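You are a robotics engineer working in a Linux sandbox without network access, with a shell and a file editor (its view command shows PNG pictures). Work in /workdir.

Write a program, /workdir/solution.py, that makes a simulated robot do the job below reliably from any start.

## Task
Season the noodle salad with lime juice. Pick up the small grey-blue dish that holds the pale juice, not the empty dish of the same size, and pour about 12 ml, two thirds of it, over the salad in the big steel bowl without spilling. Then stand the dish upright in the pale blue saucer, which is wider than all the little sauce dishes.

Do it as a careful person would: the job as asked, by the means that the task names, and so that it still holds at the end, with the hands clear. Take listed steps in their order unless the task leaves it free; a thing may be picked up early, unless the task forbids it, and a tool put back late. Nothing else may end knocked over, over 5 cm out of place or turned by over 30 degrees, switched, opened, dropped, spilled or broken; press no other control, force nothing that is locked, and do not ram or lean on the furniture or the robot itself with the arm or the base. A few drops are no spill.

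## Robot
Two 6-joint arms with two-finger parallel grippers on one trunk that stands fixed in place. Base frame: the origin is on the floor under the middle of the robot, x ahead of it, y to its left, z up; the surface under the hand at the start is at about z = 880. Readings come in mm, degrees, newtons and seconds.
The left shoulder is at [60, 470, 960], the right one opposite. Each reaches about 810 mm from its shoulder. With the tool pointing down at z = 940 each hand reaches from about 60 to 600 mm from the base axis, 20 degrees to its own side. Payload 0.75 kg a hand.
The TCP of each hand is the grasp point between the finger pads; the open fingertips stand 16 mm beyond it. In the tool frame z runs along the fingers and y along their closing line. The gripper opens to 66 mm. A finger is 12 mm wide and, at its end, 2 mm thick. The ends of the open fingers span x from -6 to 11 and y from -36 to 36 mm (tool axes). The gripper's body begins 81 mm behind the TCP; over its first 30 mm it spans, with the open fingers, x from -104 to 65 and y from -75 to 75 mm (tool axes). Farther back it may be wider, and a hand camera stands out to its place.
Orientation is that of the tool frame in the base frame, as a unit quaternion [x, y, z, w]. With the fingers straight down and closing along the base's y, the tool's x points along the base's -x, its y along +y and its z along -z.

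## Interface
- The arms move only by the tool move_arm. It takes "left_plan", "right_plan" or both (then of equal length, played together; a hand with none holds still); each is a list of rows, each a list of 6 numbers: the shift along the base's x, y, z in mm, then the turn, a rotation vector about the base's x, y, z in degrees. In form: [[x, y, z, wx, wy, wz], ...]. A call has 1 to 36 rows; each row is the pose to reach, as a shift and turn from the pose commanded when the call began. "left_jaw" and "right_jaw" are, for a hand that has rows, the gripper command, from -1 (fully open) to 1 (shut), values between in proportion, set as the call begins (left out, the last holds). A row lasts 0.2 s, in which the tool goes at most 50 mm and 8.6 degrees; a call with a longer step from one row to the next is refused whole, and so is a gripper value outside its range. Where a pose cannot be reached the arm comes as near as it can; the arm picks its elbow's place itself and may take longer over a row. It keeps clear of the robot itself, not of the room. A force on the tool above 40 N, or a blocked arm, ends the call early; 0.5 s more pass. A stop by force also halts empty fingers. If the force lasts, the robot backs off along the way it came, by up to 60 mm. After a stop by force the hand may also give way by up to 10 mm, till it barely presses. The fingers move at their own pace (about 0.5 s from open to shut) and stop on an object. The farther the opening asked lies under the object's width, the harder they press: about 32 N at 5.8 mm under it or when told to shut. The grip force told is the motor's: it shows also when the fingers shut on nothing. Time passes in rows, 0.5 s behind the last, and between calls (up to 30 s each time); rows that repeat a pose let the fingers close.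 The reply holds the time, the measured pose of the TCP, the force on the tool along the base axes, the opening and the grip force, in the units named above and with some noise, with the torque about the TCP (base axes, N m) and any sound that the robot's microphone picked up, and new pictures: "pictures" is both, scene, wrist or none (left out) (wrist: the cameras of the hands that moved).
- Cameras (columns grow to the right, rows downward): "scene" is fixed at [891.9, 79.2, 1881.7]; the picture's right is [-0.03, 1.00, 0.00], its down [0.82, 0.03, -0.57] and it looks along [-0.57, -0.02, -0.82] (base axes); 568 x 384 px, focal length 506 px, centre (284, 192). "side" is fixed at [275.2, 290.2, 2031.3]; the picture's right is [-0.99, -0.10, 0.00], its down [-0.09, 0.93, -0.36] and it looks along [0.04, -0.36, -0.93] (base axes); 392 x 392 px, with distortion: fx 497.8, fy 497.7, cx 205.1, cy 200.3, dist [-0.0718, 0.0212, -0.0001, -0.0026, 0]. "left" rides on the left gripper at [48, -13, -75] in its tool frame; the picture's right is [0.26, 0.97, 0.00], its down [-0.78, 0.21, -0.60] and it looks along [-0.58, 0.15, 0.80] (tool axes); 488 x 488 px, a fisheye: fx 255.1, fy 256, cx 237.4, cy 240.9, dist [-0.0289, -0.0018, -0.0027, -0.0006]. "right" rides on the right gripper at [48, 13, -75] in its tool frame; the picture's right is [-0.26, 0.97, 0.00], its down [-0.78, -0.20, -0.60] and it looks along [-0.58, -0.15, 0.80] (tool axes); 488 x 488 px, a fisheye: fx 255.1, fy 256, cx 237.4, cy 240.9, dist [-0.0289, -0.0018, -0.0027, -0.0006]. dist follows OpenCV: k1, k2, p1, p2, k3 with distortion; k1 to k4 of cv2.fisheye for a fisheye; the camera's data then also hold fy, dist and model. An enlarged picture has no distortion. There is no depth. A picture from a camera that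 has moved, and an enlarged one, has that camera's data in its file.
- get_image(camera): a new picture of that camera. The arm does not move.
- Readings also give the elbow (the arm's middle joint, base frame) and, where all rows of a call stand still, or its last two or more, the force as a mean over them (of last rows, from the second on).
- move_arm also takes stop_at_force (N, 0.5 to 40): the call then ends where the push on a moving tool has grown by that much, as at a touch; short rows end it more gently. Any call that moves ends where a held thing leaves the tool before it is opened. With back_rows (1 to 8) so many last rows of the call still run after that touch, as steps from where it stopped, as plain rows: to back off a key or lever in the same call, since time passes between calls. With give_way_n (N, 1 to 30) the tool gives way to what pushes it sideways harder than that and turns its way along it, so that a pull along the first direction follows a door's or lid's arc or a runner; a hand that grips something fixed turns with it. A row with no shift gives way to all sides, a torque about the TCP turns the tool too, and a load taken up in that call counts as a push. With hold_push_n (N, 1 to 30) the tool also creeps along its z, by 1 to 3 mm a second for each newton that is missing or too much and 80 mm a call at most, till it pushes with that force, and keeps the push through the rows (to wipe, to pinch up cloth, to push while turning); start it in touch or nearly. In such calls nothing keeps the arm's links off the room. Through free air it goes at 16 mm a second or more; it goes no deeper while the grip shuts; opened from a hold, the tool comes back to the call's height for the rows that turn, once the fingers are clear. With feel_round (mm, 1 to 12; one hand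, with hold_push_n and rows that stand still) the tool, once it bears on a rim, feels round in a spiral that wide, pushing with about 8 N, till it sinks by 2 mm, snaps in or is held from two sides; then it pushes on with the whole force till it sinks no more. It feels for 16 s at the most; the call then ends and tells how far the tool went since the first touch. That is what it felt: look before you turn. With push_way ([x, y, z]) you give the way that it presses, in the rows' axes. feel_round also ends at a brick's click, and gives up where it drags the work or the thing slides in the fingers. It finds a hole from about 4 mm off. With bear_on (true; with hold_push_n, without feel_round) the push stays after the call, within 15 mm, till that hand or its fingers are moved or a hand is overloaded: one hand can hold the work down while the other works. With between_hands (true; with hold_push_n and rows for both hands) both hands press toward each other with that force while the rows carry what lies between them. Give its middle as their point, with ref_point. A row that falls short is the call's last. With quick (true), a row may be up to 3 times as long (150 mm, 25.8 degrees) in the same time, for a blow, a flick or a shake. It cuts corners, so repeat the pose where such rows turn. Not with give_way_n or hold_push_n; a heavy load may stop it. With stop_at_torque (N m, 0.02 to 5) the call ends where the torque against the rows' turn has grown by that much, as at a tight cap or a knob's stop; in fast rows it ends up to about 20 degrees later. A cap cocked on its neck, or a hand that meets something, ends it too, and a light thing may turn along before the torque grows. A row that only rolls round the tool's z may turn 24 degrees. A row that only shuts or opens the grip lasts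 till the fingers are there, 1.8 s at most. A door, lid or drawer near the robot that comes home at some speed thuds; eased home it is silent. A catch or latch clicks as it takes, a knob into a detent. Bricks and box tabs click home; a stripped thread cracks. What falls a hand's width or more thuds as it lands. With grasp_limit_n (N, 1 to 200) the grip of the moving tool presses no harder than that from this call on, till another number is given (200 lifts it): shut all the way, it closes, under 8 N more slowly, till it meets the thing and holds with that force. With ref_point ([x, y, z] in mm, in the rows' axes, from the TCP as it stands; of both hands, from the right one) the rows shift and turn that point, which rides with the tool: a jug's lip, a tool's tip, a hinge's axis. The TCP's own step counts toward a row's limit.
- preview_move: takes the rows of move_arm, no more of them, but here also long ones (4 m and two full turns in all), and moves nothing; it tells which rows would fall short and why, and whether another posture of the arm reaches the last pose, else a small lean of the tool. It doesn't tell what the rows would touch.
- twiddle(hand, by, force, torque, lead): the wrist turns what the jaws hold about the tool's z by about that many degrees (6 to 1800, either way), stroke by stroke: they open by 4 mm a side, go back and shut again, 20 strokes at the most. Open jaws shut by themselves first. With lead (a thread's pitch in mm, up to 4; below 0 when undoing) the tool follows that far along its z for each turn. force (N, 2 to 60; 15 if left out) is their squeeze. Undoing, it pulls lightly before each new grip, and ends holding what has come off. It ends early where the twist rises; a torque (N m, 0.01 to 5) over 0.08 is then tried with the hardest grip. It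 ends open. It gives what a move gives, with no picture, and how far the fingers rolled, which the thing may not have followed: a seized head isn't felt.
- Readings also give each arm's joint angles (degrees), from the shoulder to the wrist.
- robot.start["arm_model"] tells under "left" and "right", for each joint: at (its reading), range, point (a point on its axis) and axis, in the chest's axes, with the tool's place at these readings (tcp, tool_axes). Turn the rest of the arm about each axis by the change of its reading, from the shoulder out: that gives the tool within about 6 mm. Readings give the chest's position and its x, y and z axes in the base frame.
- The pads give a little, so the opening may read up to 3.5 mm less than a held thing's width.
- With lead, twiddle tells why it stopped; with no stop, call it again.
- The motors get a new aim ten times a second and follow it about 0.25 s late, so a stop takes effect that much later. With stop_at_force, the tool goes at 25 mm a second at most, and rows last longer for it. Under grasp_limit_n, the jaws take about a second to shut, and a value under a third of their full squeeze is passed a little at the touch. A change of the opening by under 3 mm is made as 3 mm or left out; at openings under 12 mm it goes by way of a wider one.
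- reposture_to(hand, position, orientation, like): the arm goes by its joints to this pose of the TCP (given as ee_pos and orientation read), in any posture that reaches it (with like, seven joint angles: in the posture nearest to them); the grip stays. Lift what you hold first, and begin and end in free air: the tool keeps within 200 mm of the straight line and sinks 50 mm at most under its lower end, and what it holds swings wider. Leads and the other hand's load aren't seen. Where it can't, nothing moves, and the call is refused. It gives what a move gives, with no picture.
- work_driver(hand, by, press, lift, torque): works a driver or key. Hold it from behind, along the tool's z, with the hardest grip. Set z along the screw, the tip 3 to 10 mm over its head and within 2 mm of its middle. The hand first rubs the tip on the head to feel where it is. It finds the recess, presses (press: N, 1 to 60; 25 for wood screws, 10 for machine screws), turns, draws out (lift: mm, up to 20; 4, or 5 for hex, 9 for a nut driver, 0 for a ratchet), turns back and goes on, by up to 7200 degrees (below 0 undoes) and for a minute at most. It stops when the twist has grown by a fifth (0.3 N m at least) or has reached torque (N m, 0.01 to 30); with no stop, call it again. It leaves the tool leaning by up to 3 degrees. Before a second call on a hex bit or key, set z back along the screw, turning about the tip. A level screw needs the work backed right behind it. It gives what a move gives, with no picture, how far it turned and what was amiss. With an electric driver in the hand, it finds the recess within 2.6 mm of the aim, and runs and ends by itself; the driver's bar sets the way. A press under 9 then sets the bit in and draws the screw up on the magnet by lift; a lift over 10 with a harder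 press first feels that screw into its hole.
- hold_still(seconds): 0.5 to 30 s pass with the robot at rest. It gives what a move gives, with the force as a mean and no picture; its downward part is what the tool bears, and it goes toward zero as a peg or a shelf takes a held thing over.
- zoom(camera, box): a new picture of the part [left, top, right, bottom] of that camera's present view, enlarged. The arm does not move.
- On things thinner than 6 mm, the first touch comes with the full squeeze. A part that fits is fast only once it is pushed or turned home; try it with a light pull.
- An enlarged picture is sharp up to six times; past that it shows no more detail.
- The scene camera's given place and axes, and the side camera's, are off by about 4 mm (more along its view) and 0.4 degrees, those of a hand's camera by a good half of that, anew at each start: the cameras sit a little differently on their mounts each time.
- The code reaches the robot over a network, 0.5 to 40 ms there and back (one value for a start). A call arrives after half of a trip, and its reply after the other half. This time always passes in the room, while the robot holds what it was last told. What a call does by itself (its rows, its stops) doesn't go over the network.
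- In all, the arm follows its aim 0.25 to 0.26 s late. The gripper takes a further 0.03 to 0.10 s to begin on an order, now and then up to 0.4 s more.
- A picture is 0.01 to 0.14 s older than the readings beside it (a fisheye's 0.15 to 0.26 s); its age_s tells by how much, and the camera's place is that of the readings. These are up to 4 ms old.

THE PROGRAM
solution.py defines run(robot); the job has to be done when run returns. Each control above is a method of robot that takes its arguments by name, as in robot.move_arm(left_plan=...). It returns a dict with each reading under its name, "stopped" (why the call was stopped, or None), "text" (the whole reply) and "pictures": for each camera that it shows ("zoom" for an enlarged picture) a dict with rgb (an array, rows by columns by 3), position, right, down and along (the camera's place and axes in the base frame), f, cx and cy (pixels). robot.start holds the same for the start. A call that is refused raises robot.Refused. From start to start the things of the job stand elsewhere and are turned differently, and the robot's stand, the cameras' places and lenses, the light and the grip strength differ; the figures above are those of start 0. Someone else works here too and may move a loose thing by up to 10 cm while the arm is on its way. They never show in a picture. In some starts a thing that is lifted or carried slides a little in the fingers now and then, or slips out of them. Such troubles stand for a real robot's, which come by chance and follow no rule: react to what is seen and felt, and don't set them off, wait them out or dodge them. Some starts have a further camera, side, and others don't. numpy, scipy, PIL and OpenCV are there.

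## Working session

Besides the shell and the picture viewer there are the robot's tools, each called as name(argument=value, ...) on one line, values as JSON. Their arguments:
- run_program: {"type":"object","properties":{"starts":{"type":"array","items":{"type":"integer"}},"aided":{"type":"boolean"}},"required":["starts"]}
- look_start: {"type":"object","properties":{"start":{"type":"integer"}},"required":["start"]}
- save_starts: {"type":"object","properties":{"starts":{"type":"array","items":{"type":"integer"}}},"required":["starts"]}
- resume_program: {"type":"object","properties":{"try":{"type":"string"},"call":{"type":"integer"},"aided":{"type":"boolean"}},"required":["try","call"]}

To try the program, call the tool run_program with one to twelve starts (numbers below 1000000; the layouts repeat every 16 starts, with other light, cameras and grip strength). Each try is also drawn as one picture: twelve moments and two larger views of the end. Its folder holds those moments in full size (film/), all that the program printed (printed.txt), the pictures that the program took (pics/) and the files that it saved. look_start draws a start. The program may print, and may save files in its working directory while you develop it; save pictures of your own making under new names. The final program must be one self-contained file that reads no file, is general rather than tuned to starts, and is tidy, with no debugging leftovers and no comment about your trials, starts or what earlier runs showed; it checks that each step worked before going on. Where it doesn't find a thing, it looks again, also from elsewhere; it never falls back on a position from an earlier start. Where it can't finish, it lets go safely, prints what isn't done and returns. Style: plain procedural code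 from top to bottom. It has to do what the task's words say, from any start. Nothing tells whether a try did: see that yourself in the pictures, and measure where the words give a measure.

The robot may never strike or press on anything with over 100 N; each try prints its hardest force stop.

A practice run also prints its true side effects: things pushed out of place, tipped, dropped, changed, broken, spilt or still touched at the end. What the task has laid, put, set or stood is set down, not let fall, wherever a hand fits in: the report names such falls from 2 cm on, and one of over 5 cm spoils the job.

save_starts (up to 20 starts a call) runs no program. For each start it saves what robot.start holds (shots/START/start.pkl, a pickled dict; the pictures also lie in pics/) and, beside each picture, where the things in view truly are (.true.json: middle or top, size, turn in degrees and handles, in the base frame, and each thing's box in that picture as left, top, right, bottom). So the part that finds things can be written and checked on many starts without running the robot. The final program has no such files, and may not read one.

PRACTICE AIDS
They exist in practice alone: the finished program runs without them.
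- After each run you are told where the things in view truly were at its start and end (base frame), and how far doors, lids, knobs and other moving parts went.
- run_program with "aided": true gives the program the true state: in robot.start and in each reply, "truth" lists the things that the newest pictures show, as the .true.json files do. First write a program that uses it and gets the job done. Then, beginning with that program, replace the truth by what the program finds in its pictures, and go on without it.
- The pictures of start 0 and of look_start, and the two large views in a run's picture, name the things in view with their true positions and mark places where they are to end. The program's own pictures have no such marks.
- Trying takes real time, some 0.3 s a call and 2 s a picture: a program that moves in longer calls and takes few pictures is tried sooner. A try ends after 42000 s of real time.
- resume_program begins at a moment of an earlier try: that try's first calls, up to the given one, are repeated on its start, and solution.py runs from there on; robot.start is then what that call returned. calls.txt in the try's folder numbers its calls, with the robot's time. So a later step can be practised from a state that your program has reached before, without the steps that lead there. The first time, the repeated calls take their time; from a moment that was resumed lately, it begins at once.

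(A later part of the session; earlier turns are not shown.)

```bash
cd /workdir && sed -n 720,992p solution.py
```

```text
def pinch_side(arm, dish, bowl):
    """The side of the dish to pinch: away from the bowl, as nearly as the arm can."""
    sides = [turn(UP, swing).apply(level(dish - bowl)) for swing in (0, -30, 30, -60, 60)]
    for side in sides:
        if all(reachable(arm, *pinch_pose(dish, side, back)) for back in (0, 150)):
            return side
    return sides[0]


def reach_dish(arm, dish, side):
    """Bring the open fingers astride the wall, measuring on the way; return where the dish stands."""
    for back, leeway in ((70, 35), (28, 14)):
        travel(arm, *pinch_pose(dish, side, back), speed=80)
        seen = locate(arm, DISH, dish)
        if seen is None or np.linalg.norm(seen - dish) > leeway:
            raise Setback("the dish is no longer where it was seen")
        dish = seen
    settle(arm, *pinch_pose(dish, side, 18), 1.5, speed=25)
    for _ in range(3):
        travel(arm, *pinch_pose(dish, side), speed=15)
        if hand(arm)[0][2] < pinch_pose(dish, side)[0][2] + 0.6:
            break
    near = close_up(arm, look(arm), dish, 44)
    seen, _, share = fit_rim(near, DISH, dish, UP, (5, 3, 1.5, 0.8), lambda c, n: np.r_[n[:2] / 0.01, (c - dish) / 10])
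    if share < 0.5 or np.linalg.norm(seen - dish) > 5:
        travel(arm, *pinch_pose(dish, side, 30), speed=25)
        raise Setback("the fingers are not astride the dish's wall")
    return seen


def pick_up(arm, bowl):
    def view(place, attempt):
        return pinch_pose(place, turn(UP, -35 * attempt).apply(pinch_side(arm, place, bowl)), 150)

    set_jaws(arm, 22, 1)
    dish = seek(arm, DISH, "dish of lime juice", view)
    side = pinch_side(arm, dish, bowl)
    dish = reach_dish(arm, dish, side)
    arm["full"], arm["home"] = arm["full"] or arm["juice"], (dish, side, arm["skew"])
    for force in GRIP:
        arm["width"] = set_jaws(arm, 0, 8 if force == GRIP[0] else 3, grasp_limit_n=force)
    wall = np.array([FINGER_X, -1.5, TIP[2] - PINCH_DEPTH])
    arm["dish"] = wall - DISH["radius"] * level(TO_WALL, HELD_AXIS), HELD_AXIS
    if check_hold(arm)[2] < 0.45 or arm["now"]["right_grip_width"] > 5:
        let_go(arm)
        raise Setback("the fingers did not shut on the dish's wall")
    for height, speed in ((15, 15), (125, 60)):
        travel(arm, *carry_pose(arm, dish + height * UP, side), speed=speed)
        insist_on_hold(arm, DEPTH_AT_LIFT)


# ---------------------------------------------------------------- pouring

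def pour_pose(arm, bowl, short, tilt, lift):
    """The tool pose that tips the dish low over the salad, short of the bowl's middle, and its lip in tool axes.

    The dish hangs over the salad's outer part, clear of the pieces that the juice stirs in the middle.
    """
    side = level(arm["shoulder"] - bowl)
    way = np.cross(UP, side)
    foot = DISH["height"] * np.cos(np.radians(tilt)) - 10 * np.sin(np.radians(tilt))
    lip = bowl + short * side - max(80 - short, 5) * way + (foot - POUR_DEPTH + lift) * UP
    p, R = carry_pose(arm, lip - DISH["radius"] * way, side)
    tipping = turn(np.cross(UP, way), tilt)
    return lip + tipping.apply(p - lip), tipping * R, R.inv().apply(lip - p)


def shortfall(arm, bowl, stages):
    """How far short of the bowl's middle the dish must stay for the arm to reach these tilts and lifts."""
    return next((short for short in range(55, 200, 5)
                 if all(reachable(arm, *pour_pose(arm, bowl, short, *stage)[:2]) for stage in stages)), 200)


def over_bowl(arm, bowl, attempt=0):
    """The tool pose that holds the dish upright above the bowl's rim, farther back at each attempt."""
    return pour_pose(arm, bowl, max(shortfall(arm, bowl, [(0, 70)]), 70) + 35 * attempt, 0, 70)[:2]


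def tip_dish(arm, bowl, short, tilt, lift, spin, hold):
    """Tip the dish about its lip; return the bowl's new place (None if it is not made out) and a close-up."""
    p, R, lip = pour_pose(arm, bowl, short, tilt, lift)
    travel(arm, p, R, speed=40, spin=spin, point=lip, hold=hold)
    cam, near, _ = check_hold(arm)
    reaches = (10, 6, 3, 2, 1.2) if lift else (6, 3, 2, 1.2)
    centre, axis, share = fit_rim(mask_held(arm, cam), BOWL, bowl, UP, reaches)
    if share < 0.3 or angle(axis, UP) > 5.5 or np.linalg.norm(centre - bowl) > 18:
        return None, near
    trust = 0.5 if tilt else 1.0
    return bowl + trust * (level_by(arm, centre, axis, trust) - bowl), near


def enter_bowl(arm):
    """Lower the upright dish into the bowl; return the bowl's place and how far short of its middle the dish is."""
    for _ in range(3):
        bowl = seek(arm, BOWL, "salad bowl", lambda place, attempt: over_bowl(arm, place, attempt))
        insist_on_hold(arm, DEPTH_AT_BOWL)
        short = shortfall(arm, bowl, [(0, 25), (13, 0), (38, 0)])
        if short > 75:
            raise Trouble("the salad is out of the arm's reach")
        bowl = tip_dish(arm, bowl, short, 0, 25, 6, 3)[0]
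        if bowl is not None:
            return bowl, short
        rise(arm)
    raise Trouble("the bowl's rim could not be made out for the pour")


def tip_up_to(arm, bowl, short, top, enough):
    """Tip the dish in ever smaller steps, to an angle or till the share of juice seen in it is down to enough.

    Then right it and lift it out; return the tilt it came to and that share, or None if it was not made out.
    """
    asked, lift, spin = 12, 5, 6
    for _ in range(9):
        seen, near = tip_dish(arm, bowl, short, asked, lift, spin, 3 if asked < 20 else 10)
        bowl = bowl if seen is None else seen
        up = hand(arm)[1].inv().apply(UP)
        tilt, (volume, contrast) = angle(arm["dish"][1], up), measure_juice(near, *arm["dish"], up)
        left = volume / (TIPPED_READING * arm["full"]) if tilt > 21 and contrast > 0.09 else 1.0
        if tilt > top - 1.2 or left < enough:
            break
        to_go = min(top - tilt, (left - enough) / SHARE_PER_DEGREE + 2)
        asked, lift, spin = min(tilt + np.clip(0.55 * to_go, 3, 7), top), 0, 3.5
    tip_dish(arm, bowl, short, 0, 20, 12, 2)
    travel(arm, *over_bowl(arm, bowl), speed=60)
    return tilt, left if left < 1 else None


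def share_left(arm):
    """The share of the juice in the upright dish, as the median of three looks; None if it does not come to rest."""
    volumes = []
    for _ in range(7):
        arm["now"] = arm["robot"].hold_still(seconds=0.7)
        near = check_hold(arm)[1]
        if not churns(near, *arm["dish"]):
            volumes.append(measure_juice(near, *arm["dish"], hand(arm)[1].inv().apply(UP))[0])
        if len(volumes) == 3:
            break
    return np.median(volumes) / arm["full"] if volumes else None


def pour(arm):
    """Tip the dish to where it keeps a good third, measure what is left, and pour on if that is too much."""
    top = tilt_for(KEEP * arm["full"])
    for enough in (KEEP, KEEP - 0.04, KEEP - 0.08):
        tilt, tipped = tip_up_to(arm, *enter_bowl(arm), top, enough)
        readings = [share for share in (tipped, share_left(arm)) if share is not None]
        left = np.mean(readings) if readings else None
        if left is None or left < KEEP_AT_MOST:
            break
        top = min(tilt + max(0.85 * (left - KEEP) / SHARE_PER_DEGREE, 2.2), top + 4)
    arm["poured"] = True
    if left is None:
        print("Not checked: the dish was tipped over the salad, but the juice left in it could not be made out.")
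    elif KEEP_AT_LEAST < left < KEEP_AT_MOST:
        print(f"Poured about {1 - left:.0%} of the juice over the salad.")
    else:
        print(f"Not done as asked: {1 - left:.0%} of the juice seem to be poured, not two thirds.")


# ---------------------------------------------------------------- standing the dish in the saucer

def refit_saucer(arm, saucer):
    """The saucer's place in a close-up from where the hand now is, or None."""
    near = close_up(arm, check_hold(arm)[0], saucer, 62)
    centre, _, share = fit_rim(mask_held(arm, near), SAUCER, saucer, UP, (5, 3, 1.5, 0.8),
                               lambda c, n: np.r_[n[:2] / 0.01, (c - saucer) / [10, 10, 2]])
    return centre if share > 0.5 and np.linalg.norm(centre - saucer) < 9 else None


def over_saucer(arm, saucer, height, aside):
    """The tool pose that holds the dish above the saucer's rim, and aside so that the camera sees past it."""
    side = level(arm["shoulder"] - saucer)
    return carry_pose(arm, saucer + height * UP + aside * np.cross(UP, side), side)


def reach_saucer(arm):
    """Bring the dish just over the saucer, measuring on the way; return the saucer's place, or None if it is gone."""
    saucer = seek(arm, SAUCER, "saucer", lambda place, attempt: over_saucer(arm, place, 135, 60 + 30 * attempt))
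    check_hold(arm)
    travel(arm, *over_saucer(arm, saucer, 65, 40), speed=70)
    check_hold(arm)
    saucer = locate(arm, SAUCER, saucer)
    for gap in (28, 14):
        if saucer is not None:
            arm["last seen"]["saucer"] = saucer
            travel(arm, *over_saucer(arm, saucer, REST + gap, 0), speed=1.2 * gap)
            saucer = refit_saucer(arm, saucer)
    return saucer


def stands_in(arm, saucer):
    """Whether the dish is seen upright in the saucer."""
    near = close_up(arm, look(arm), saucer, 62)
    if near is None:
        return False
    saucer, up, _ = fit_rim(near, SAUCER, saucer, UP, (8, 5, 3, 1.5, 0.8))
    rest = saucer + REST * up
    for start in [rest, *rest + 9 * spokes(up)[::20]]:
        centre, axis, share = fit_rim(near, DISH, start, up, (5, 3, 1.5, 0.8), shine=0.4)
        off = centre - rest
        if share > 0.5 and angle(axis, up) < 8 and abs(off @ up) < 4 and np.linalg.norm(off) < 17:
            return True
    return False


def lower_into_saucer(arm):
    for _ in range(3):
        saucer = reach_saucer(arm)
        if saucer is not None:
            side = level(arm["shoulder"] - saucer)
            lower_dish(arm, saucer + REST * UP - 1.5 * side, side)
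            return
        rise(arm)
    raise Trouble("the saucer could not be made out under the dish")


def stand_in_saucer(arm):
    """Set the dish down in the saucer and look whether it stands there, also if it left the fingers early."""
    try:
        lower_into_saucer(arm)
    except Setback:
        if arm["dish"] or "saucer" not in arm["last seen"]:
            raise
    let_go(arm)
    saucer = arm["last seen"]["saucer"]
    arm["last seen"]["dish of lime juice"] = saucer + REST * UP
    seen_from_near = stands_in(arm, saucer)
    rise(arm)
    if not (stands_in(arm, saucer) or seen_from_near):
        raise Setback("the dish is not seen upright in the saucer")


# ---------------------------------------------------------------- the job

def recover(arm):
    """Free the hand, whatever comes in between."""
    for _ in range(2):
        try:
            return free_hand(arm)
        except (Trouble, arm["robot"].Refused):
            continue


def job(robot, arm):
    pictures = robot.start["pictures"]
    arm["overview"] = [placed(arm, pictures[name], name) for name in ("scene", "side") if name in pictures]
    bowl = find_bowl(arm)
    calibrate_camera(arm, bowl)
    while True:
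        try:
            pick_up(arm, bowl)
            if not arm["poured"]:
                pour(arm)
            stand_in_saucer(arm)
            print("The dish stands in the saucer.")
            return
        except Setback as why:
            if arm["regrips"] == REGRIPS:
                raise
            arm["regrips"] += 1
            recover(arm)


def run(robot):
    arm = new_arm(robot)
    try:
        job(robot, arm)
    except (Trouble, ValueError, robot.Refused) as why:
        recover(arm)
        pouring = "" if arm["poured"] else "pouring the juice and "
        print(f"Not done: {pouring}standing the dish in the saucer ({why}).")
```

run_program(starts=[187,188,189,190,191,192,193,194,195,196,197,198], aided=false)

```text
start 187: the program ran to its end; ended at 178 s after 142 calls; force stops 0; side effects: none; picture: runs/035_start187/film.png
truly, at the start (base frame, mm): grey-blue dish of lime juice middle [482.0, -290.0, 893.0], turned 88.0 degrees; big steel salad bowl middle [410.0, 20.0, 929.0], turned -90.0 degrees; saucer top [605.0, -269.0, 884.0], turned -90.0 degrees; slice of tomato middle [357.0, -58.0, 926.0], turned -90.0 degrees; strip of chilli middle [335.0, -26.0, 918.0], turned -78.0 degrees; slice of tomato middle [363.0, -32.0, 914.0], turned -92.0 degrees; crumb of minced pork middle [422.0, -62.0, 914.0], turned -87.0 degrees; pinch of chopped herbs middle [378.0, -43.0, 903.0], turned -90.0 degrees; strip of chilli middle [419.0, -59.0, 909.0], turned -73.0 degrees; slice of tomato middle [385.0, -21.0, 917.0], turned -91.0 degrees; pinch of chopped herbs middle [354.0, -24.0, 903.0], turned -90.0 degrees; pinch of chopped herbs middle [416.0, -46.0, 903.0], turned -90.0 degrees; slice of tomato middle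 [335.0, 24.0, 921.0], turned -80.0 degrees; pinch of chopped herbs middle [333.0, 10.0, 917.0], turned -88.0 degrees; pinch of chopped herbs middle [395.0, -20.0, 903.0], turned -91.0 degrees; slice of tomato middle [344.0, 25.0, 916.0], turned -90.0 degrees
truly, at the end (base frame, mm): grey-blue dish of lime juice middle [604.0, -268.0, 898.0], turned 11.0 degrees; big steel salad bowl middle [410.0, 20.0, 929.0], turned -90.0 degrees; saucer top [604.0, -270.0, 884.0], turned -90.0 degrees; pale blue saucer middle [604.0, -270.0, 891.0], turned -90.0 degrees; half onion middle [684.0, -165.0, 895.0], turned -90.0 degrees; strip of chilli middle [733.0, -268.0, 896.0], turned -88.0 degrees; lilac dish of chilli strips middle [734.0, -277.0, 890.0], turned -90.0 degrees; strip of chilli middle [740.0, -270.0, 895.0], turned -89.0 degrees; strip of chilli middle [757.0, -283.0, 901.0], turned -90.0 degrees; strip of chilli middle [757.0, -287.0, 899.0], turned -91.0 degrees; crumb of minced pork middle [419.0, -59.0, 911.0], turned -110.0 degrees; half onion middle [676.0, -74.0, 895.0], turned -90.0 degrees; pinch of chopped herbs middle [428.0, -47.0, 916.0], turned -80.0 degrees; strip of chilli middle [414.0, -56.0, 912.0], turned -21.0 degrees; pinch of chopped herbs middle [454.0, -36.0, 903.0], turned -89.0 degrees; pinch of chopped herbs middle [418.0, -46.0, 903.0], turned -90.0 degrees
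Poured about 62% of the juice over the salad.
The dish stands in the saucer.

start 188: the program ran to its end; ended at 110 s after 92 calls; force stops 0; side effects: none; picture: runs/035_start188/film.png
truly, at the start (base frame, mm): grey-blue dish of lime juice middle [464.0, -142.0, 893.0], turned 178.0 degrees; big steel salad bowl middle [410.0, 70.0, 929.0], turned -90.0 degrees; saucer top [605.0, -219.0, 884.0], turned -90.0 degrees; slice of tomato middle [357.0, -8.0, 926.0], turned -90.0 degrees; strip of chilli middle [335.0, 24.0, 918.0], turned -78.0 degrees; slice of tomato middle [363.0, 18.0, 914.0], turned -92.0 degrees; crumb of minced pork middle [422.0, -12.0, 914.0], turned -87.0 degrees; crumb of minced pork middle [411.0, -7.0, 911.0], turned -86.0 degrees; strip of chilli middle [419.0, -9.0, 909.0], turned -73.0 degrees; pinch of chopped herbs middle [378.0, 7.0, 903.0], turned -90.0 degrees; slice of tomato middle [385.0, 29.0, 917.0], turned -91.0 degrees; pinch of chopped herbs middle [416.0, 4.0, 903.0], turned -90.0 degrees; pinch of chopped herbs middle [354.0, 26.0, 903.0], turned -90.0 degrees; pinch of chopped herbs middle [395.0, 30.0, 903.0], turned -91.0 degrees; strip of chilli middle [420.0, 36.0, 913.0], turned -83.0 degrees; slice of tomato middle [335.0, 74.0, 921.0], turned -80.0 degrees
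truly, at the end (base frame, mm): grey-blue dish of lime juice middle [602.0, -219.0, 898.0], turned 103.0 degrees; big steel salad bowl middle [410.0, 70.0, 929.0], turned -90.0 degrees; saucer top [604.0, -220.0, 884.0], turned -91.0 degrees; pale blue saucer middle [604.0, -220.0, 891.0], turned -91.0 degrees; half onion middle [684.0, -115.0, 895.0], turned -90.0 degrees; strip of chilli middle [733.0, -218.0, 896.0], turned -88.0 degrees; lilac dish of chilli strips middle [734.0, -227.0, 890.0], turned -90.0 degrees; strip of chilli middle [740.0, -220.0, 895.0], turned -89.0 degrees; strip of chilli middle [757.0, -233.0, 901.0], turned -90.0 degrees; strip of chilli middle [757.0, -237.0, 899.0], turned -91.0 degrees; crumb of minced pork middle [423.0, -12.0, 912.0], turned -86.0 degrees; strip of chilli middle [421.0, -8.0, 912.0], turned -12.0 degrees; half onion middle [676.0, -24.0, 895.0], turned -90.0 degrees; crumb of minced pork middle [420.0, -3.0, 910.0], turned -103.0 degrees; pinch of chopped herbs middle [455.0, 12.0, 903.0], turned -89.0 degrees; pinch of chopped herbs middle [418.0, 4.0, 903.0], turned -89.0 degrees
Poured about 62% of the juice over the salad.
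The dish stands in the saucer.

start 189: the program ran to its end; ended at 109 s after 92 calls; force stops 0; side effects: none; picture: runs/035_start189/film.png
truly, at the start (base frame, mm): grey-blue dish of lime juice middle [432.0, -116.0, 893.0], turned 44.0 degrees; big steel salad bowl middle [360.0, 120.0, 929.0], turned -90.0 degrees; saucer top [555.0, -169.0, 884.0], turned -90.0 degrees; slice of tomato middle [307.0, 42.0, 926.0], turned -90.0 degrees; crumb of minced pork middle [372.0, 38.0, 914.0], turned -87.0 degrees; strip of chilli middle [369.0, 41.0, 909.0], turned -73.0 degrees; slice of tomato middle [313.0, 68.0, 914.0], turned -92.0 degrees; strip of chilli middle [285.0, 74.0, 918.0], turned -78.0 degrees; pinch of chopped herbs middle [328.0, 57.0, 903.0], turned -90.0 degrees; pinch of chopped herbs middle [366.0, 54.0, 903.0], turned -90.0 degrees; slice of tomato middle [335.0, 79.0, 917.0], turned -91.0 degrees; slice of tomato middle [357.0, 192.0, 915.0], turned -88.0 degrees; slice of tomato middle [350.0, 184.0, 919.0], turned -88.0 degrees; pinch of chopped herbs middle [304.0, 76.0, 903.0], turned -90.0 degrees; pale blue saucer middle [555.0, -169.0, 891.0], turned -90.0 degrees; strip of chilli middle [391.0, 188.0, 917.0], turned -85.0 degrees
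truly, at the end (base frame, mm): grey-blue dish of lime juice middle [560.0, -166.0, 898.0], turned -24.0 degrees; big steel salad bowl middle [360.0, 120.0, 929.0], turned -90.0 degrees; saucer top [555.0, -169.0, 884.0], turned -90.0 degrees; pale blue saucer middle [555.0, -169.0, 891.0], turned -90.0 degrees; strip of chilli middle [683.0, -168.0, 896.0], turned -88.0 degrees; half onion middle [634.0, -65.0, 895.0], turned -90.0 degrees; lilac dish of chilli strips middle [684.0, -177.0, 890.0], turned -90.0 degrees; strip of chilli middle [690.0, -170.0, 895.0], turned -89.0 degrees; strip of chilli middle [707.0, -183.0, 901.0], turned -90.0 degrees; strip of chilli middle [707.0, -187.0, 899.0], turned -91.0 degrees; crumb of minced pork middle [377.0, 36.0, 913.0], turned 106.0 degrees; half onion middle [626.0, 26.0, 895.0], turned -90.0 degrees; strip of chilli middle [369.0, 40.0, 912.0], turned -63.0 degrees; top drawer middle [439.0, -65.0, 764.0], slid to 0.0 (shut 0.0, open 475.0); pinch of chopped herbs middle [404.0, 62.0, 903.0], turned -89.0 degrees; red cutting mat middle [630.0, 36.0, 881.0], turned -92.0 degrees
truly, parts that move: top drawer slides from 0 (shut) to 475 (open) mm: 0 at the start, 0 to 0 on the way, 0 at the end
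Poured about 62% of the juice over the salad.
The dish stands in the saucer.

start 190: the program ran to its end; ended at 113 s after 92 calls; force stops 0; side effects: none; picture: runs/035_start190/film.png
truly, at the start (base frame, mm): grey-blue dish of lime juice middle [405.0, -246.0, 893.0], turned -94.0 degrees; big steel salad bowl middle [410.0, 70.0, 929.0], turned -90.0 degrees; saucer top [605.0, -219.0, 884.0], turned -90.0 degrees; slice of tomato middle [357.0, -8.0, 926.0], turned -90.0 degrees; strip of chilli middle [335.0, 24.0, 918.0], turned -78.0 degrees; slice of tomato middle [363.0, 18.0, 914.0], turned -92.0 degrees; strip of chilli middle [419.0, -9.0, 909.0], turned -73.0 degrees; pinch of chopped herbs middle [378.0, 7.0, 903.0], turned -90.0 degrees; slice of tomato middle [385.0, 29.0, 917.0], turned -91.0 degrees; pinch of chopped herbs middle [416.0, 4.0, 903.0], turned -90.0 degrees; pinch of chopped herbs middle [354.0, 26.0, 903.0], turned -90.0 degrees; pinch of chopped herbs middle [395.0, 30.0, 903.0], turned -91.0 degrees; strip of chilli middle [420.0, 36.0, 913.0], turned -83.0 degrees; slice of tomato middle [335.0, 74.0, 921.0], turned -80.0 degrees; pinch of chopped herbs middle [333.0, 60.0, 917.0], turned -88.0 degrees; forkful of glass noodles with pork middle [372.0, 30.0, 892.0], turned -90.0 degrees
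truly, at the end (base frame, mm): grey-blue dish of lime juice middle [604.0, -221.0, 898.0], turned -159.0 degrees; big steel salad bowl middle [410.0, 70.0, 929.0], turned -90.0 degrees; saucer top [603.0, -221.0, 884.0], turned -91.0 degrees; pale blue saucer middle [603.0, -221.0, 891.0], turned -91.0 degrees; strip of chilli middle [733.0, -218.0, 896.0], turned -88.0 degrees; half onion middle [684.0, -115.0, 895.0], turned -90.0 degrees; lilac dish of chilli strips middle [734.0, -228.0, 890.0], turned -90.0 degrees; strip of chilli middle [740.0, -221.0, 895.0], turned -89.0 degrees; strip of chilli middle [757.0, -233.0, 901.0], turned -90.0 degrees; strip of chilli middle [757.0, -237.0, 899.0], turned -91.0 degrees; half onion middle [676.0, -24.0, 895.0], turned -90.0 degrees; strip of chilli middle [420.0, -7.0, 910.0], turned -71.0 degrees; red cutting mat middle [680.0, -14.0, 881.0], turned -92.0 degrees; pinch of chopped herbs middle [455.0, 11.0, 903.0], turned -89.0 degrees; pinch of chopped herbs middle [419.0, 3.0, 903.0], turned -90.0 degrees; slice of tomato middle [360.0, -6.0, 922.0], turned -89.0 degrees
Poured about 68% of the juice over the salad.
The dish stands in the saucer.

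start 191: the program ran to its end; ended at 129 s after 112 calls; force stops 0; side effects: spilled 4 ml or g; chilli strip was pushed out of place; chilli strip was pushed out of place; chilli strip was pushed out of place; something was spilt; picture: runs/035_start191/film.png
truly, at the start (base frame, mm): grey-blue dish of lime juice middle [327.0, -129.0, 893.0], turned 133.0 degrees; big steel salad bowl middle [410.0, 70.0, 929.0], turned -90.0 degrees; saucer top [605.0, -219.0, 884.0], turned -90.0 degrees; slice of tomato middle [357.0, -8.0, 926.0], turned -90.0 degrees; strip of chilli middle [335.0, 24.0, 918.0], turned -78.0 degrees; slice of tomato middle [363.0, 18.0, 914.0], turned -92.0 degrees; crumb of minced pork middle [411.0, -8.0, 911.0], turned -86.0 degrees; pinch of chopped herbs middle [378.0, 7.0, 903.0], turned -90.0 degrees; slice of tomato middle [385.0, 29.0, 917.0], turned -91.0 degrees; crumb of minced pork middle [422.0, -12.0, 914.0], turned -87.0 degrees; pinch of chopped herbs middle [354.0, 26.0, 903.0], turned -90.0 degrees; strip of chilli middle [419.0, -9.0, 909.0], turned -73.0 degrees; slice of tomato middle [335.0, 74.0, 921.0], turned -80.0 degrees; pinch of chopped herbs middle [333.0, 60.0, 917.0], turned -88.0 degrees; pinch of chopped herbs middle [416.0, 4.0, 903.0], turned -90.0 degrees; slice of tomato middle [344.0, 75.0, 916.0], turned -90.0 degrees
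truly, at the end (base frame, mm): grey-blue dish of lime juice middle [603.0, -219.0, 898.0], turned 125.0 degrees; big steel salad bowl middle [405.0, 57.0, 929.0], turned -80.0 degrees; saucer top [602.0, -220.0, 884.0], turned -90.0 degrees; pale blue saucer middle [602.0, -221.0, 891.0], turned -90.0 degrees; half onion middle [684.0, -115.0, 895.0], turned -90.0 degrees; strip of chilli middle [733.0, -218.0, 896.0], turned -88.0 degrees; lilac dish of chilli strips middle [734.0, -228.0, 890.0], turned -90.0 degrees; strip of chilli middle [740.0, -221.0, 895.0], turned -89.0 degrees; strip of chilli middle [757.0, -233.0, 901.0], turned -90.0 degrees; strip of chilli middle [757.0, -237.0, 899.0], turned -91.0 degrees; crumb of minced pork middle [430.0, -22.0, 914.0], turned -71.0 degrees; strip of chilli middle [428.0, -19.0, 909.0], turned -63.0 degrees; crumb of minced pork middle [420.0, -18.0, 911.0], turned -78.0 degrees; half onion middle [676.0, -24.0, 895.0], turned -90.0 degrees; pinch of chopped herbs middle [423.0, -7.0, 903.0], turned -80.0 degrees; pinch of chopped herbs middle [457.0, 7.0, 903.0], turned -80.0 degrees
truly, parts that move: top drawer slides from 0 (shut) to 475 (open) mm: 0 at the start, 0 to 0 on the way, 0 at the end
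Not checked: the dish was tipped over the salad, but the juice left in it could not be made out.
The dish stands in the saucer.

start 192: the program ran to its end; ended at 215 s after 180 calls; force stops 0; side effects: none; picture: runs/035_start192/film.png
truly, at the start (base frame, mm): grey-blue dish of lime juice middle [340.0, -212.0, 893.0], turned 140.0 degrees; big steel salad bowl middle [360.0, 20.0, 929.0], turned -90.0 degrees; saucer top [555.0, -269.0, 884.0], turned -90.0 degrees; slice of tomato middle [307.0, -58.0, 926.0], turned -90.0 degrees; strip of chilli middle [285.0, -26.0, 918.0], turned -78.0 degrees; slice of tomato middle [313.0, -32.0, 914.0], turned -92.0 degrees; strip of chilli middle [369.0, -59.0, 909.0], turned -73.0 degrees; pinch of chopped herbs middle [328.0, -43.0, 903.0], turned -90.0 degrees; slice of tomato middle [335.0, -21.0, 917.0], turned -91.0 degrees; pinch of chopped herbs middle [366.0, -46.0, 903.0], turned -90.0 degrees; crumb of minced pork middle [382.0, -43.0, 911.0], turned -90.0 degrees; pinch of chopped herbs middle [304.0, -24.0, 903.0], turned -90.0 degrees; pinch of chopped herbs middle [345.0, -20.0, 903.0], turned -91.0 degrees; strip of chilli middle [370.0, -14.0, 913.0], turned -83.0 degrees; slice of tomato middle [285.0, 24.0, 921.0], turned -80.0 degrees; pinch of chopped herbs middle [402.0, -38.0, 903.0], turned -90.0 degrees
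truly, at the end (base frame, mm): grey-blue dish of lime juice middle [558.0, -270.0, 898.0], turned 75.0 degrees; big steel salad bowl middle [360.0, 20.0, 929.0], turned -90.0 degrees; saucer top [555.0, -269.0, 884.0], turned -90.0 degrees; pale blue saucer middle [555.0, -269.0, 891.0], turned -90.0 degrees; half onion middle [634.0, -165.0, 895.0], turned -90.0 degrees; strip of chilli middle [683.0, -268.0, 896.0], turned -88.0 degrees; lilac dish of chilli strips middle [684.0, -278.0, 890.0], turned -90.0 degrees; strip of chilli middle [690.0, -271.0, 895.0], turned -89.0 degrees; strip of chilli middle [707.0, -283.0, 901.0], turned -90.0 degrees; strip of chilli middle [707.0, -287.0, 899.0], turned -91.0 degrees; half onion middle [626.0, -74.0, 895.0], turned -90.0 degrees; strip of chilli middle [369.0, -53.0, 909.0], turned -64.0 degrees; crumb of minced pork middle [385.0, -42.0, 911.0], turned -89.0 degrees; pinch of chopped herbs middle [404.0, -38.0, 903.0], turned -89.0 degrees; top drawer middle [439.0, -165.0, 764.0], slid to 0.0 (shut 0.0, open 475.0); pinch of chopped herbs middle [368.0, -46.0, 903.0], turned -89.0 degrees
truly, parts that move: top drawer slides from 0 (shut) to 475 (open) mm: 0 at the start, 0 to 0 on the way, 0 at the end
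Poured about 68% of the juice over the salad.
The dish stands in the saucer.

start 193: the program ran to its end; ended at 116 s after 94 calls; force stops 0; side effects: none; picture: runs/035_start193/film.png
truly, at the start (base frame, mm): grey-blue dish of lime juice middle [329.0, -220.0, 893.0], turned -17.0 degrees; big steel salad bowl middle [360.0, 170.0, 929.0], turned -90.0 degrees; saucer top [555.0, -119.0, 884.0], turned -90.0 degrees; slice of tomato middle [307.0, 92.0, 926.0], turned -90.0 degrees; slice of tomato middle [357.0, 242.0, 915.0], turned -88.0 degrees; slice of tomato middle [350.0, 234.0, 919.0], turned -88.0 degrees; strip of chilli middle [391.0, 238.0, 917.0], turned -85.0 degrees; crumb of minced pork middle [372.0, 88.0, 914.0], turned -87.0 degrees; pinch of chopped herbs middle [352.0, 237.0, 903.0], turned -90.0 degrees; strip of chilli middle [347.0, 219.0, 916.0], turned -74.0 degrees; crumb of minced pork middle [361.0, 93.0, 911.0], turned -86.0 degrees; strip of chilli middle [397.0, 233.0, 916.0], turned -82.0 degrees; strip of chilli middle [381.0, 224.0, 919.0], turned -81.0 degrees; crumb of minced pork middle [352.0, 96.0, 910.0], turned -90.0 degrees; pinch of chopped herbs middle [314.0, 227.0, 910.0], turned -89.0 degrees; strip of chilli middle [369.0, 91.0, 909.0], turned -73.0 degrees
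truly, at the end (base frame, mm): grey-blue dish of lime juice middle [554.0, -123.0, 898.0], turned -59.0 degrees; big steel salad bowl middle [360.0, 170.0, 929.0], turned -90.0 degrees; saucer top [553.0, -122.0, 884.0], turned -90.0 degrees; pale blue saucer middle [553.0, -122.0, 891.0], turned -90.0 degrees; strip of chilli middle [683.0, -118.0, 896.0], turned -88.0 degrees; lilac dish of chilli strips middle [684.0, -128.0, 890.0], turned -90.0 degrees; half onion middle [634.0, -15.0, 895.0], turned -90.0 degrees; strip of chilli middle [690.0, -121.0, 895.0], turned -89.0 degrees; strip of chilli middle [707.0, -133.0, 901.0], turned -90.0 degrees; strip of chilli middle [707.0, -137.0, 899.0], turned -91.0 degrees; half onion middle [626.0, 76.0, 895.0], turned -90.0 degrees; crumb of minced pork middle [370.0, 88.0, 912.0], turned -85.0 degrees; strip of chilli middle [369.0, 94.0, 909.0], turned -69.0 degrees; red cutting mat middle [630.0, 86.0, 881.0], turned -92.0 degrees; crumb of minced pork middle [362.0, 96.0, 910.0], turned -107.0 degrees; pinch of chopped herbs middle [405.0, 113.0, 903.0], turned -90.0 degrees
Poured about 61% of the juice over the salad.
The dish stands in the saucer.

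start 194: the program ran to its end; ended at 110 s after 94 calls; force stops 0; side effects: none; picture: runs/035_start194/film.png
truly, at the start (base frame, mm): grey-blue dish of lime juice middle [396.0, -143.0, 893.0], turned -139.0 degrees; big steel salad bowl middle [410.0, 70.0, 929.0], turned -90.0 degrees; saucer top [605.0, -219.0, 884.0], turned -90.0 degrees; slice of tomato middle [357.0, -8.0, 926.0], turned -90.0 degrees; strip of chilli middle [335.0, 24.0, 918.0], turned -78.0 degrees; slice of tomato middle [363.0, 18.0, 914.0], turned -92.0 degrees; strip of chilli middle [419.0, -9.0, 909.0], turned -73.0 degrees; pinch of chopped herbs middle [378.0, 7.0, 903.0], turned -90.0 degrees; slice of tomato middle [385.0, 29.0, 917.0], turned -91.0 degrees; pinch of chopped herbs middle [416.0, 4.0, 903.0], turned -90.0 degrees; pinch of chopped herbs middle [354.0, 26.0, 903.0], turned -90.0 degrees; pinch of chopped herbs middle [395.0, 30.0, 903.0], turned -91.0 degrees; strip of chilli middle [420.0, 36.0, 913.0], turned -83.0 degrees; slice of tomato middle [335.0, 74.0, 921.0], turned -80.0 degrees; pinch of chopped herbs middle [333.0, 60.0, 917.0], turned -88.0 degrees; pinch of chopped herbs middle [452.0, 12.0, 903.0], turned -90.0 degrees
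truly, at the end (base frame, mm): grey-blue dish of lime juice middle [605.0, -220.0, 898.0], turned 153.0 degrees; big steel salad bowl middle [410.0, 70.0, 929.0], turned -90.0 degrees; saucer top [605.0, -219.0, 884.0], turned -90.0 degrees; pale blue saucer middle [605.0, -219.0, 891.0], turned -90.0 degrees; strip of chilli middle [733.0, -218.0, 896.0], turned -88.0 degrees; half onion middle [684.0, -115.0, 895.0], turned -90.0 degrees; lilac dish of chilli strips middle [734.0, -227.0, 890.0], turned -90.0 degrees; strip of chilli middle [740.0, -220.0, 895.0], turned -89.0 degrees; strip of chilli middle [757.0, -233.0, 901.0], turned -90.0 degrees; strip of chilli middle [757.0, -237.0, 899.0], turned -91.0 degrees; half onion middle [676.0, -24.0, 895.0], turned -90.0 degrees; strip of chilli middle [421.0, -6.0, 909.0], turned -71.0 degrees; pinch of chopped herbs middle [453.0, 12.0, 903.0], turned -90.0 degrees; red cutting mat middle [680.0, -14.0, 881.0], turned -92.0 degrees; pinch of chopped herbs middle [418.0, 4.0, 903.0], turned -89.0 degrees; pinch of chopped herbs middle [474.0, 39.0, 903.0], turned -89.0 degrees
Poured about 60% of the juice over the salad.
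The dish stands in the saucer.

start 195: the program ran to its end; ended at 109 s after 92 calls; force stops 0; side effects: none; picture: runs/035_start195/film.png
truly, at the start (base frame, mm): grey-blue dish of lime juice middle [419.0, -222.0, 893.0], turned 57.0 degrees; big steel salad bowl middle [360.0, 20.0, 929.0], turned -90.0 degrees; saucer top [555.0, -269.0, 884.0], turned -90.0 degrees; slice of tomato middle [307.0, -58.0, 926.0], turned -90.0 degrees; strip of chilli middle [285.0, -26.0, 918.0], turned -78.0 degrees; slice of tomato middle [313.0, -32.0, 914.0], turned -92.0 degrees; strip of chilli middle [369.0, -59.0, 909.0], turned -73.0 degrees; pinch of chopped herbs middle [328.0, -43.0, 903.0], turned -90.0 degrees; slice of tomato middle [335.0, -21.0, 917.0], turned -91.0 degrees; pinch of chopped herbs middle [366.0, -46.0, 903.0], turned -90.0 degrees; pinch of chopped herbs middle [304.0, -24.0, 903.0], turned -90.0 degrees; pinch of chopped herbs middle [345.0, -20.0, 903.0], turned -91.0 degrees; strip of chilli middle [370.0, -14.0, 913.0], turned -83.0 degrees; slice of tomato middle [285.0, 24.0, 921.0], turned -80.0 degrees; pinch of chopped herbs middle [283.0, 10.0, 917.0], turned -88.0 degrees; pinch of chopped herbs middle [402.0, -38.0, 903.0], turned -90.0 degrees
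truly, at the end (base frame, mm): grey-blue dish of lime juice middle [551.0, -271.0, 898.0], turned -14.0 degrees; big steel salad bowl middle [360.0, 20.0, 929.0], turned -90.0 degrees; saucer top [551.0, -271.0, 884.0], turned -90.0 degrees; pale blue saucer middle [551.0, -271.0, 891.0], turned -90.0 degrees; half onion middle [634.0, -165.0, 895.0], turned -90.0 degrees; strip of chilli middle [683.0, -268.0, 896.0], turned -88.0 degrees; lilac dish of chilli strips middle [684.0, -278.0, 890.0], turned -90.0 degrees; strip of chilli middle [690.0, -271.0, 895.0], turned -89.0 degrees; strip of chilli middle [707.0, -283.0, 901.0], turned -90.0 degrees; strip of chilli middle [707.0, -287.0, 899.0], turned -91.0 degrees; half onion middle [626.0, -74.0, 895.0], turned -90.0 degrees; pinch of chopped herbs middle [403.0, -38.0, 903.0], turned -89.0 degrees; red cutting mat middle [630.0, -64.0, 881.0], turned -92.0 degrees; pinch of chopped herbs middle [368.0, -46.0, 903.0], turned -89.0 degrees; strip of chilli middle [363.0, -45.0, 909.0], turned -35.0 degrees; slice of tomato middle [310.0, -56.0, 922.0], turned -83.0 degrees
Poured about 58% of the juice over the salad.
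The dish stands in the saucer.

start 196: the program ran to its end; ended at 162 s after 133 calls; force stops 0; side effects: none; picture: runs/035_start196/film.png
truly, at the start (base frame, mm): grey-blue dish of lime juice middle [351.0, -346.0, 893.0], turned 131.0 degrees; big steel salad bowl middle [360.0, 20.0, 929.0], turned -90.0 degrees; saucer top [555.0, -269.0, 884.0], turned -90.0 degrees; slice of tomato middle [307.0, -58.0, 926.0], turned -90.0 degrees; crumb of minced pork middle [372.0, -62.0, 914.0], turned -87.0 degrees; strip of chilli middle [369.0, -59.0, 909.0], turned -73.0 degrees; slice of tomato middle [313.0, -32.0, 914.0], turned -92.0 degrees; strip of chilli middle [285.0, -26.0, 918.0], turned -78.0 degrees; pinch of chopped herbs middle [328.0, -43.0, 903.0], turned -90.0 degrees; pinch of chopped herbs middle [366.0, -46.0, 903.0], turned -90.0 degrees; slice of tomato middle [335.0, -21.0, 917.0], turned -91.0 degrees; pinch of chopped herbs middle [304.0, -24.0, 903.0], turned -90.0 degrees; pale blue saucer middle [555.0, -269.0, 891.0], turned -90.0 degrees; pinch of chopped herbs middle [402.0, -38.0, 903.0], turned -90.0 degrees; pinch of chopped herbs middle [345.0, -20.0, 903.0], turned -91.0 degrees; strip of chilli middle [370.0, -14.0, 913.0], turned -83.0 degrees
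truly, at the end (base frame, mm): grey-blue dish of lime juice middle [555.0, -268.0, 898.0], turned 69.0 degrees; big steel salad bowl middle [360.0, 20.0, 929.0], turned -90.0 degrees; saucer top [554.0, -270.0, 884.0], turned -90.0 degrees; pale blue saucer middle [554.0, -270.0, 891.0], turned -90.0 degrees; half onion middle [634.0, -165.0, 895.0], turned -90.0 degrees; strip of chilli middle [683.0, -268.0, 896.0], turned -88.0 degrees; lilac dish of chilli strips middle [684.0, -277.0, 890.0], turned -90.0 degrees; strip of chilli middle [690.0, -270.0, 895.0], turned -89.0 degrees; strip of chilli middle [707.0, -283.0, 901.0], turned -90.0 degrees; strip of chilli middle [707.0, -287.0, 899.0], turned -91.0 degrees; half onion middle [626.0, -74.0, 895.0], turned -90.0 degrees; pinch of chopped herbs middle [394.0, -43.0, 916.0], turned -147.0 degrees; red cutting mat middle [630.0, -64.0, 881.0], turned -92.0 degrees; pinch of chopped herbs middle [359.0, -40.0, 911.0], turned -101.0 degrees; pinch of chopped herbs middle [391.0, -23.0, 903.0], turned -95.0 degrees; pinch of chopped herbs middle [426.0, -10.0, 904.0], turned -87.0 degrees
Poured about 67% of the juice over the salad.
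The dish stands in the saucer.

start 197: the program ran to its end; ended at 111 s after 92 calls; force stops 0; side effects: none; picture: runs/035_start197/film.png
truly, at the start (base frame, mm): grey-blue dish of lime juice middle [335.0, -281.0, 893.0], turned -12.0 degrees; big steel salad bowl middle [360.0, 20.0, 929.0], turned -90.0 degrees; saucer top [555.0, -269.0, 884.0], turned -90.0 degrees; slice of tomato middle [307.0, -58.0, 926.0], turned -90.0 degrees; crumb of minced pork middle [372.0, -62.0, 914.0], turned -87.0 degrees; crumb of minced pork middle [361.0, -57.0, 911.0], turned -86.0 degrees; crumb of minced pork middle [352.0, -54.0, 910.0], turned -90.0 degrees; strip of chilli middle [285.0, -26.0, 918.0], turned -78.0 degrees; slice of tomato middle [313.0, -32.0, 914.0], turned -92.0 degrees; strip of chilli middle [369.0, -59.0, 909.0], turned -73.0 degrees; pinch of chopped herbs middle [328.0, -43.0, 903.0], turned -90.0 degrees; slice of tomato middle [335.0, -21.0, 917.0], turned -91.0 degrees; pinch of chopped herbs middle [366.0, -46.0, 903.0], turned -90.0 degrees; crumb of minced pork middle [382.0, -43.0, 911.0], turned -90.0 degrees; pinch of chopped herbs middle [304.0, -24.0, 903.0], turned -90.0 degrees; pinch of chopped herbs middle [345.0, -20.0, 903.0], turned -91.0 degrees
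truly, at the end (base frame, mm): grey-blue dish of lime juice middle [553.0, -272.0, 898.0], turned -73.0 degrees; big steel salad bowl middle [360.0, 20.0, 929.0], turned -90.0 degrees; saucer top [553.0, -272.0, 884.0], turned -91.0 degrees; pale blue saucer middle [553.0, -272.0, 891.0], turned -91.0 degrees; half onion middle [634.0, -165.0, 895.0], turned -90.0 degrees; strip of chilli middle [683.0, -268.0, 896.0], turned -88.0 degrees; lilac dish of chilli strips middle [684.0, -278.0, 890.0], turned -90.0 degrees; strip of chilli middle [690.0, -271.0, 895.0], turned -89.0 degrees; strip of chilli middle [707.0, -283.0, 901.0], turned -90.0 degrees; strip of chilli middle [707.0, -287.0, 899.0], turned -91.0 degrees; half onion middle [626.0, -74.0, 895.0], turned -90.0 degrees; crumb of minced pork middle [368.0, -60.0, 907.0], turned 81.0 degrees; strip of chilli middle [370.0, -55.0, 910.0], turned 56.0 degrees; crumb of minced pork middle [360.0, -61.0, 907.0], turned -87.0 degrees; crumb of minced pork middle [388.0, -41.0, 912.0], turned -17.0 degrees; crumb of minced pork middle [353.0, -58.0, 906.0], turned -11.0 degrees
Poured about 68% of the juice over the salad.
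The dish stands in the saucer.

start 198: the program ran to its end; ended at 114 s after 95 calls; force stops 0; side effects: none; picture: runs/035_start198/film.png
truly, at the start (base frame, mm): grey-blue dish of lime juice middle [321.0, -335.0, 893.0], turned -172.0 degrees; big steel salad bowl middle [360.0, 20.0, 929.0], turned -90.0 degrees; saucer top [555.0, -269.0, 884.0], turned -90.0 degrees; slice of tomato middle [307.0, -58.0, 926.0], turned -90.0 degrees; crumb of minced pork middle [372.0, -62.0, 914.0], turned -87.0 degrees; crumb of minced pork middle [361.0, -57.0, 911.0], turned -86.0 degrees; crumb of minced pork middle [352.0, -54.0, 910.0], turned -90.0 degrees; strip of chilli middle [369.0, -59.0, 909.0], turned -73.0 degrees; slice of tomato middle [313.0, -32.0, 914.0], turned -92.0 degrees; strip of chilli middle [285.0, -26.0, 918.0], turned -78.0 degrees; pinch of chopped herbs middle [328.0, -43.0, 903.0], turned -90.0 degrees; pinch of chopped herbs middle [366.0, -46.0, 903.0], turned -90.0 degrees; slice of tomato middle [335.0, -21.0, 917.0], turned -91.0 degrees; pinch of chopped herbs middle [304.0, -24.0, 903.0], turned -90.0 degrees; pinch of chopped herbs middle [345.0, -20.0, 903.0], turned -91.0 degrees; pale blue saucer middle [555.0, -269.0, 891.0], turned -90.0 degrees
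truly, at the end (base frame, mm): grey-blue dish of lime juice middle [553.0, -271.0, 898.0], turned 128.0 degrees; big steel salad bowl middle [360.0, 20.0, 929.0], turned -90.0 degrees; saucer top [552.0, -271.0, 884.0], turned -90.0 degrees; pale blue saucer middle [552.0, -271.0, 891.0], turned -90.0 degrees; half onion middle [634.0, -165.0, 895.0], turned -90.0 degrees; strip of chilli middle [683.0, -268.0, 896.0], turned -88.0 degrees; lilac dish of chilli strips middle [684.0, -278.0, 890.0], turned -90.0 degrees; strip of chilli middle [690.0, -271.0, 895.0], turned -89.0 degrees; strip of chilli middle [707.0, -283.0, 901.0], turned -90.0 degrees; strip of chilli middle [707.0, -287.0, 899.0], turned -91.0 degrees; crumb of minced pork middle [371.0, -62.0, 913.0], turned -86.0 degrees; half onion middle [626.0, -74.0, 895.0], turned -90.0 degrees; strip of chilli middle [368.0, -58.0, 912.0], turned -77.0 degrees; crumb of minced pork middle [360.0, -54.0, 910.0], turned -90.0 degrees; crumb of minced pork middle [353.0, -57.0, 910.0], turned -83.0 degrees; pinch of chopped herbs middle [402.0, -37.0, 905.0], turned -93.0 degrees
Poured about 66% of the juice over the salad.
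The dish stands in the saucer.
```

```bash
cd /workdir && cat runs/035_start191/calls.txt | cut -c1-150 && ls runs/035_start191/pics | wc -l && ls runs/035_start191 runs/035_start191/film
```

```text
1 3.4 s move_arm
2 3.5 s get_image
3 5.1 s move_arm
4 5.1 s get_image
5 6.7 s move_arm
6 6.7 s get_image
7 8.9 s move_arm
8 8.9 s get_image
9 10.1 s move_arm
10 14.4 s move_arm
11 14.5 s get_image
12 14.6 s zoom
13 17.5 s move_arm
14 17.5 s get_image
15 17.6 s zoom
16 19.8 s move_arm
17 19.8 s get_image
18 19.9 s zoom
19 21.8 s move_arm
20 23.4 s move_arm
21 24.9 s move_arm
22 27.9 s move_arm
23 27.9 s get_image
24 27.9 s zoom
25 31.5 s move_arm
26 32.7 s move_arm
27 33.8 s move_arm
28 35.0 s move_arm
29 35.0 s get_image
30 35.0 s zoom
31 37.8 s move_arm
32 37.8 s get_image
33 37.9 s zoom
34 42.0 s move_arm
35 42.0 s get_image
36 42.1 s zoom
37 44.6 s move_arm
38 44.7 s get_image
39 47.6 s get_image
40 47.6 s zoom
41 53.6 s move_arm
42 53.6 s get_image
43 53.7 s zoom
44 58.5 s move_arm
45 58.5 s get_image
46 58.5 s zoom
47 63.4 s move_arm
48 63.5 s get_image
49 63.5 s zoom
50 69.8 s move_arm
51 69.8 s get_image
52 69.9 s zoom
53 74.6 s move_arm
54 74.6 s get_image
55 74.7 s zoom
56 79.0 s move_arm
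57 79.0 s get_image
58 79.0 s zoom
59 85.0 s move_arm
60 85.0 s get_image
61 85.1 s zoom
62 87.9 s move_arm
63 89.1 s hold_still
64 89.1 s get_image
65 89.2 s zoom
66 90.6 s hold_still
67 90.6 s get_image
68 90.7 s zoom
69 92.1 s hold_still
70 92.1 s get_image
71 92.2 s zoom
72 93.6 s hold_still
73 93.6 s get_image
74 93.7 s zoom
75 95.1 s hold_still
76 95.1 s get_image
77 95.2 s zoom
78 96.6 s hold_still
79 96.6 s get_image
80 96.7 s zoom
81 98.1 s hold_still
82 98.1 s get_image
83 98.2 s zoom
84 104.0 s move_arm
85 104.0 s get_image
86 104.2 s zoom
87 104.3 s get_image
88 104.3 s zoom
89 107.1 s move_arm
90 107.1 s get_image
91 107.1 s zoom
92 107.4 s get_image
93 107.5 s zoom
94 111.1 s move_arm
95 111.2 s get_image
96 111.2 s zoom
97 111.5 s zoom
98 113.9 s move_arm
99 113.9 s get_image
100 114.0 s zoom
101 114.2 s zoom
102 116.4 s move_arm
103 118.0 s move_arm
104 119.5 s move_arm
105 121.9 s move_arm
106 124.6 s move_arm
107 126.8 s move_arm
108 126.8 s get_image
109 126.8 s zoom
110 128.9 s move_arm
111 128.9 s get_image
112 129.0 s zoom
142
runs/035_start191:
calls.txt
film
film.png
pics
printed.txt
solution.py

runs/035_start191/film:
00_0s.png
01_10s.png
02_17s.png
03_32s.png
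04_45s.png
05_63s.png
06_70s.png
07_85s.png
08_97s.png
09_111s.png
10_118s.png
11_129s.png
```

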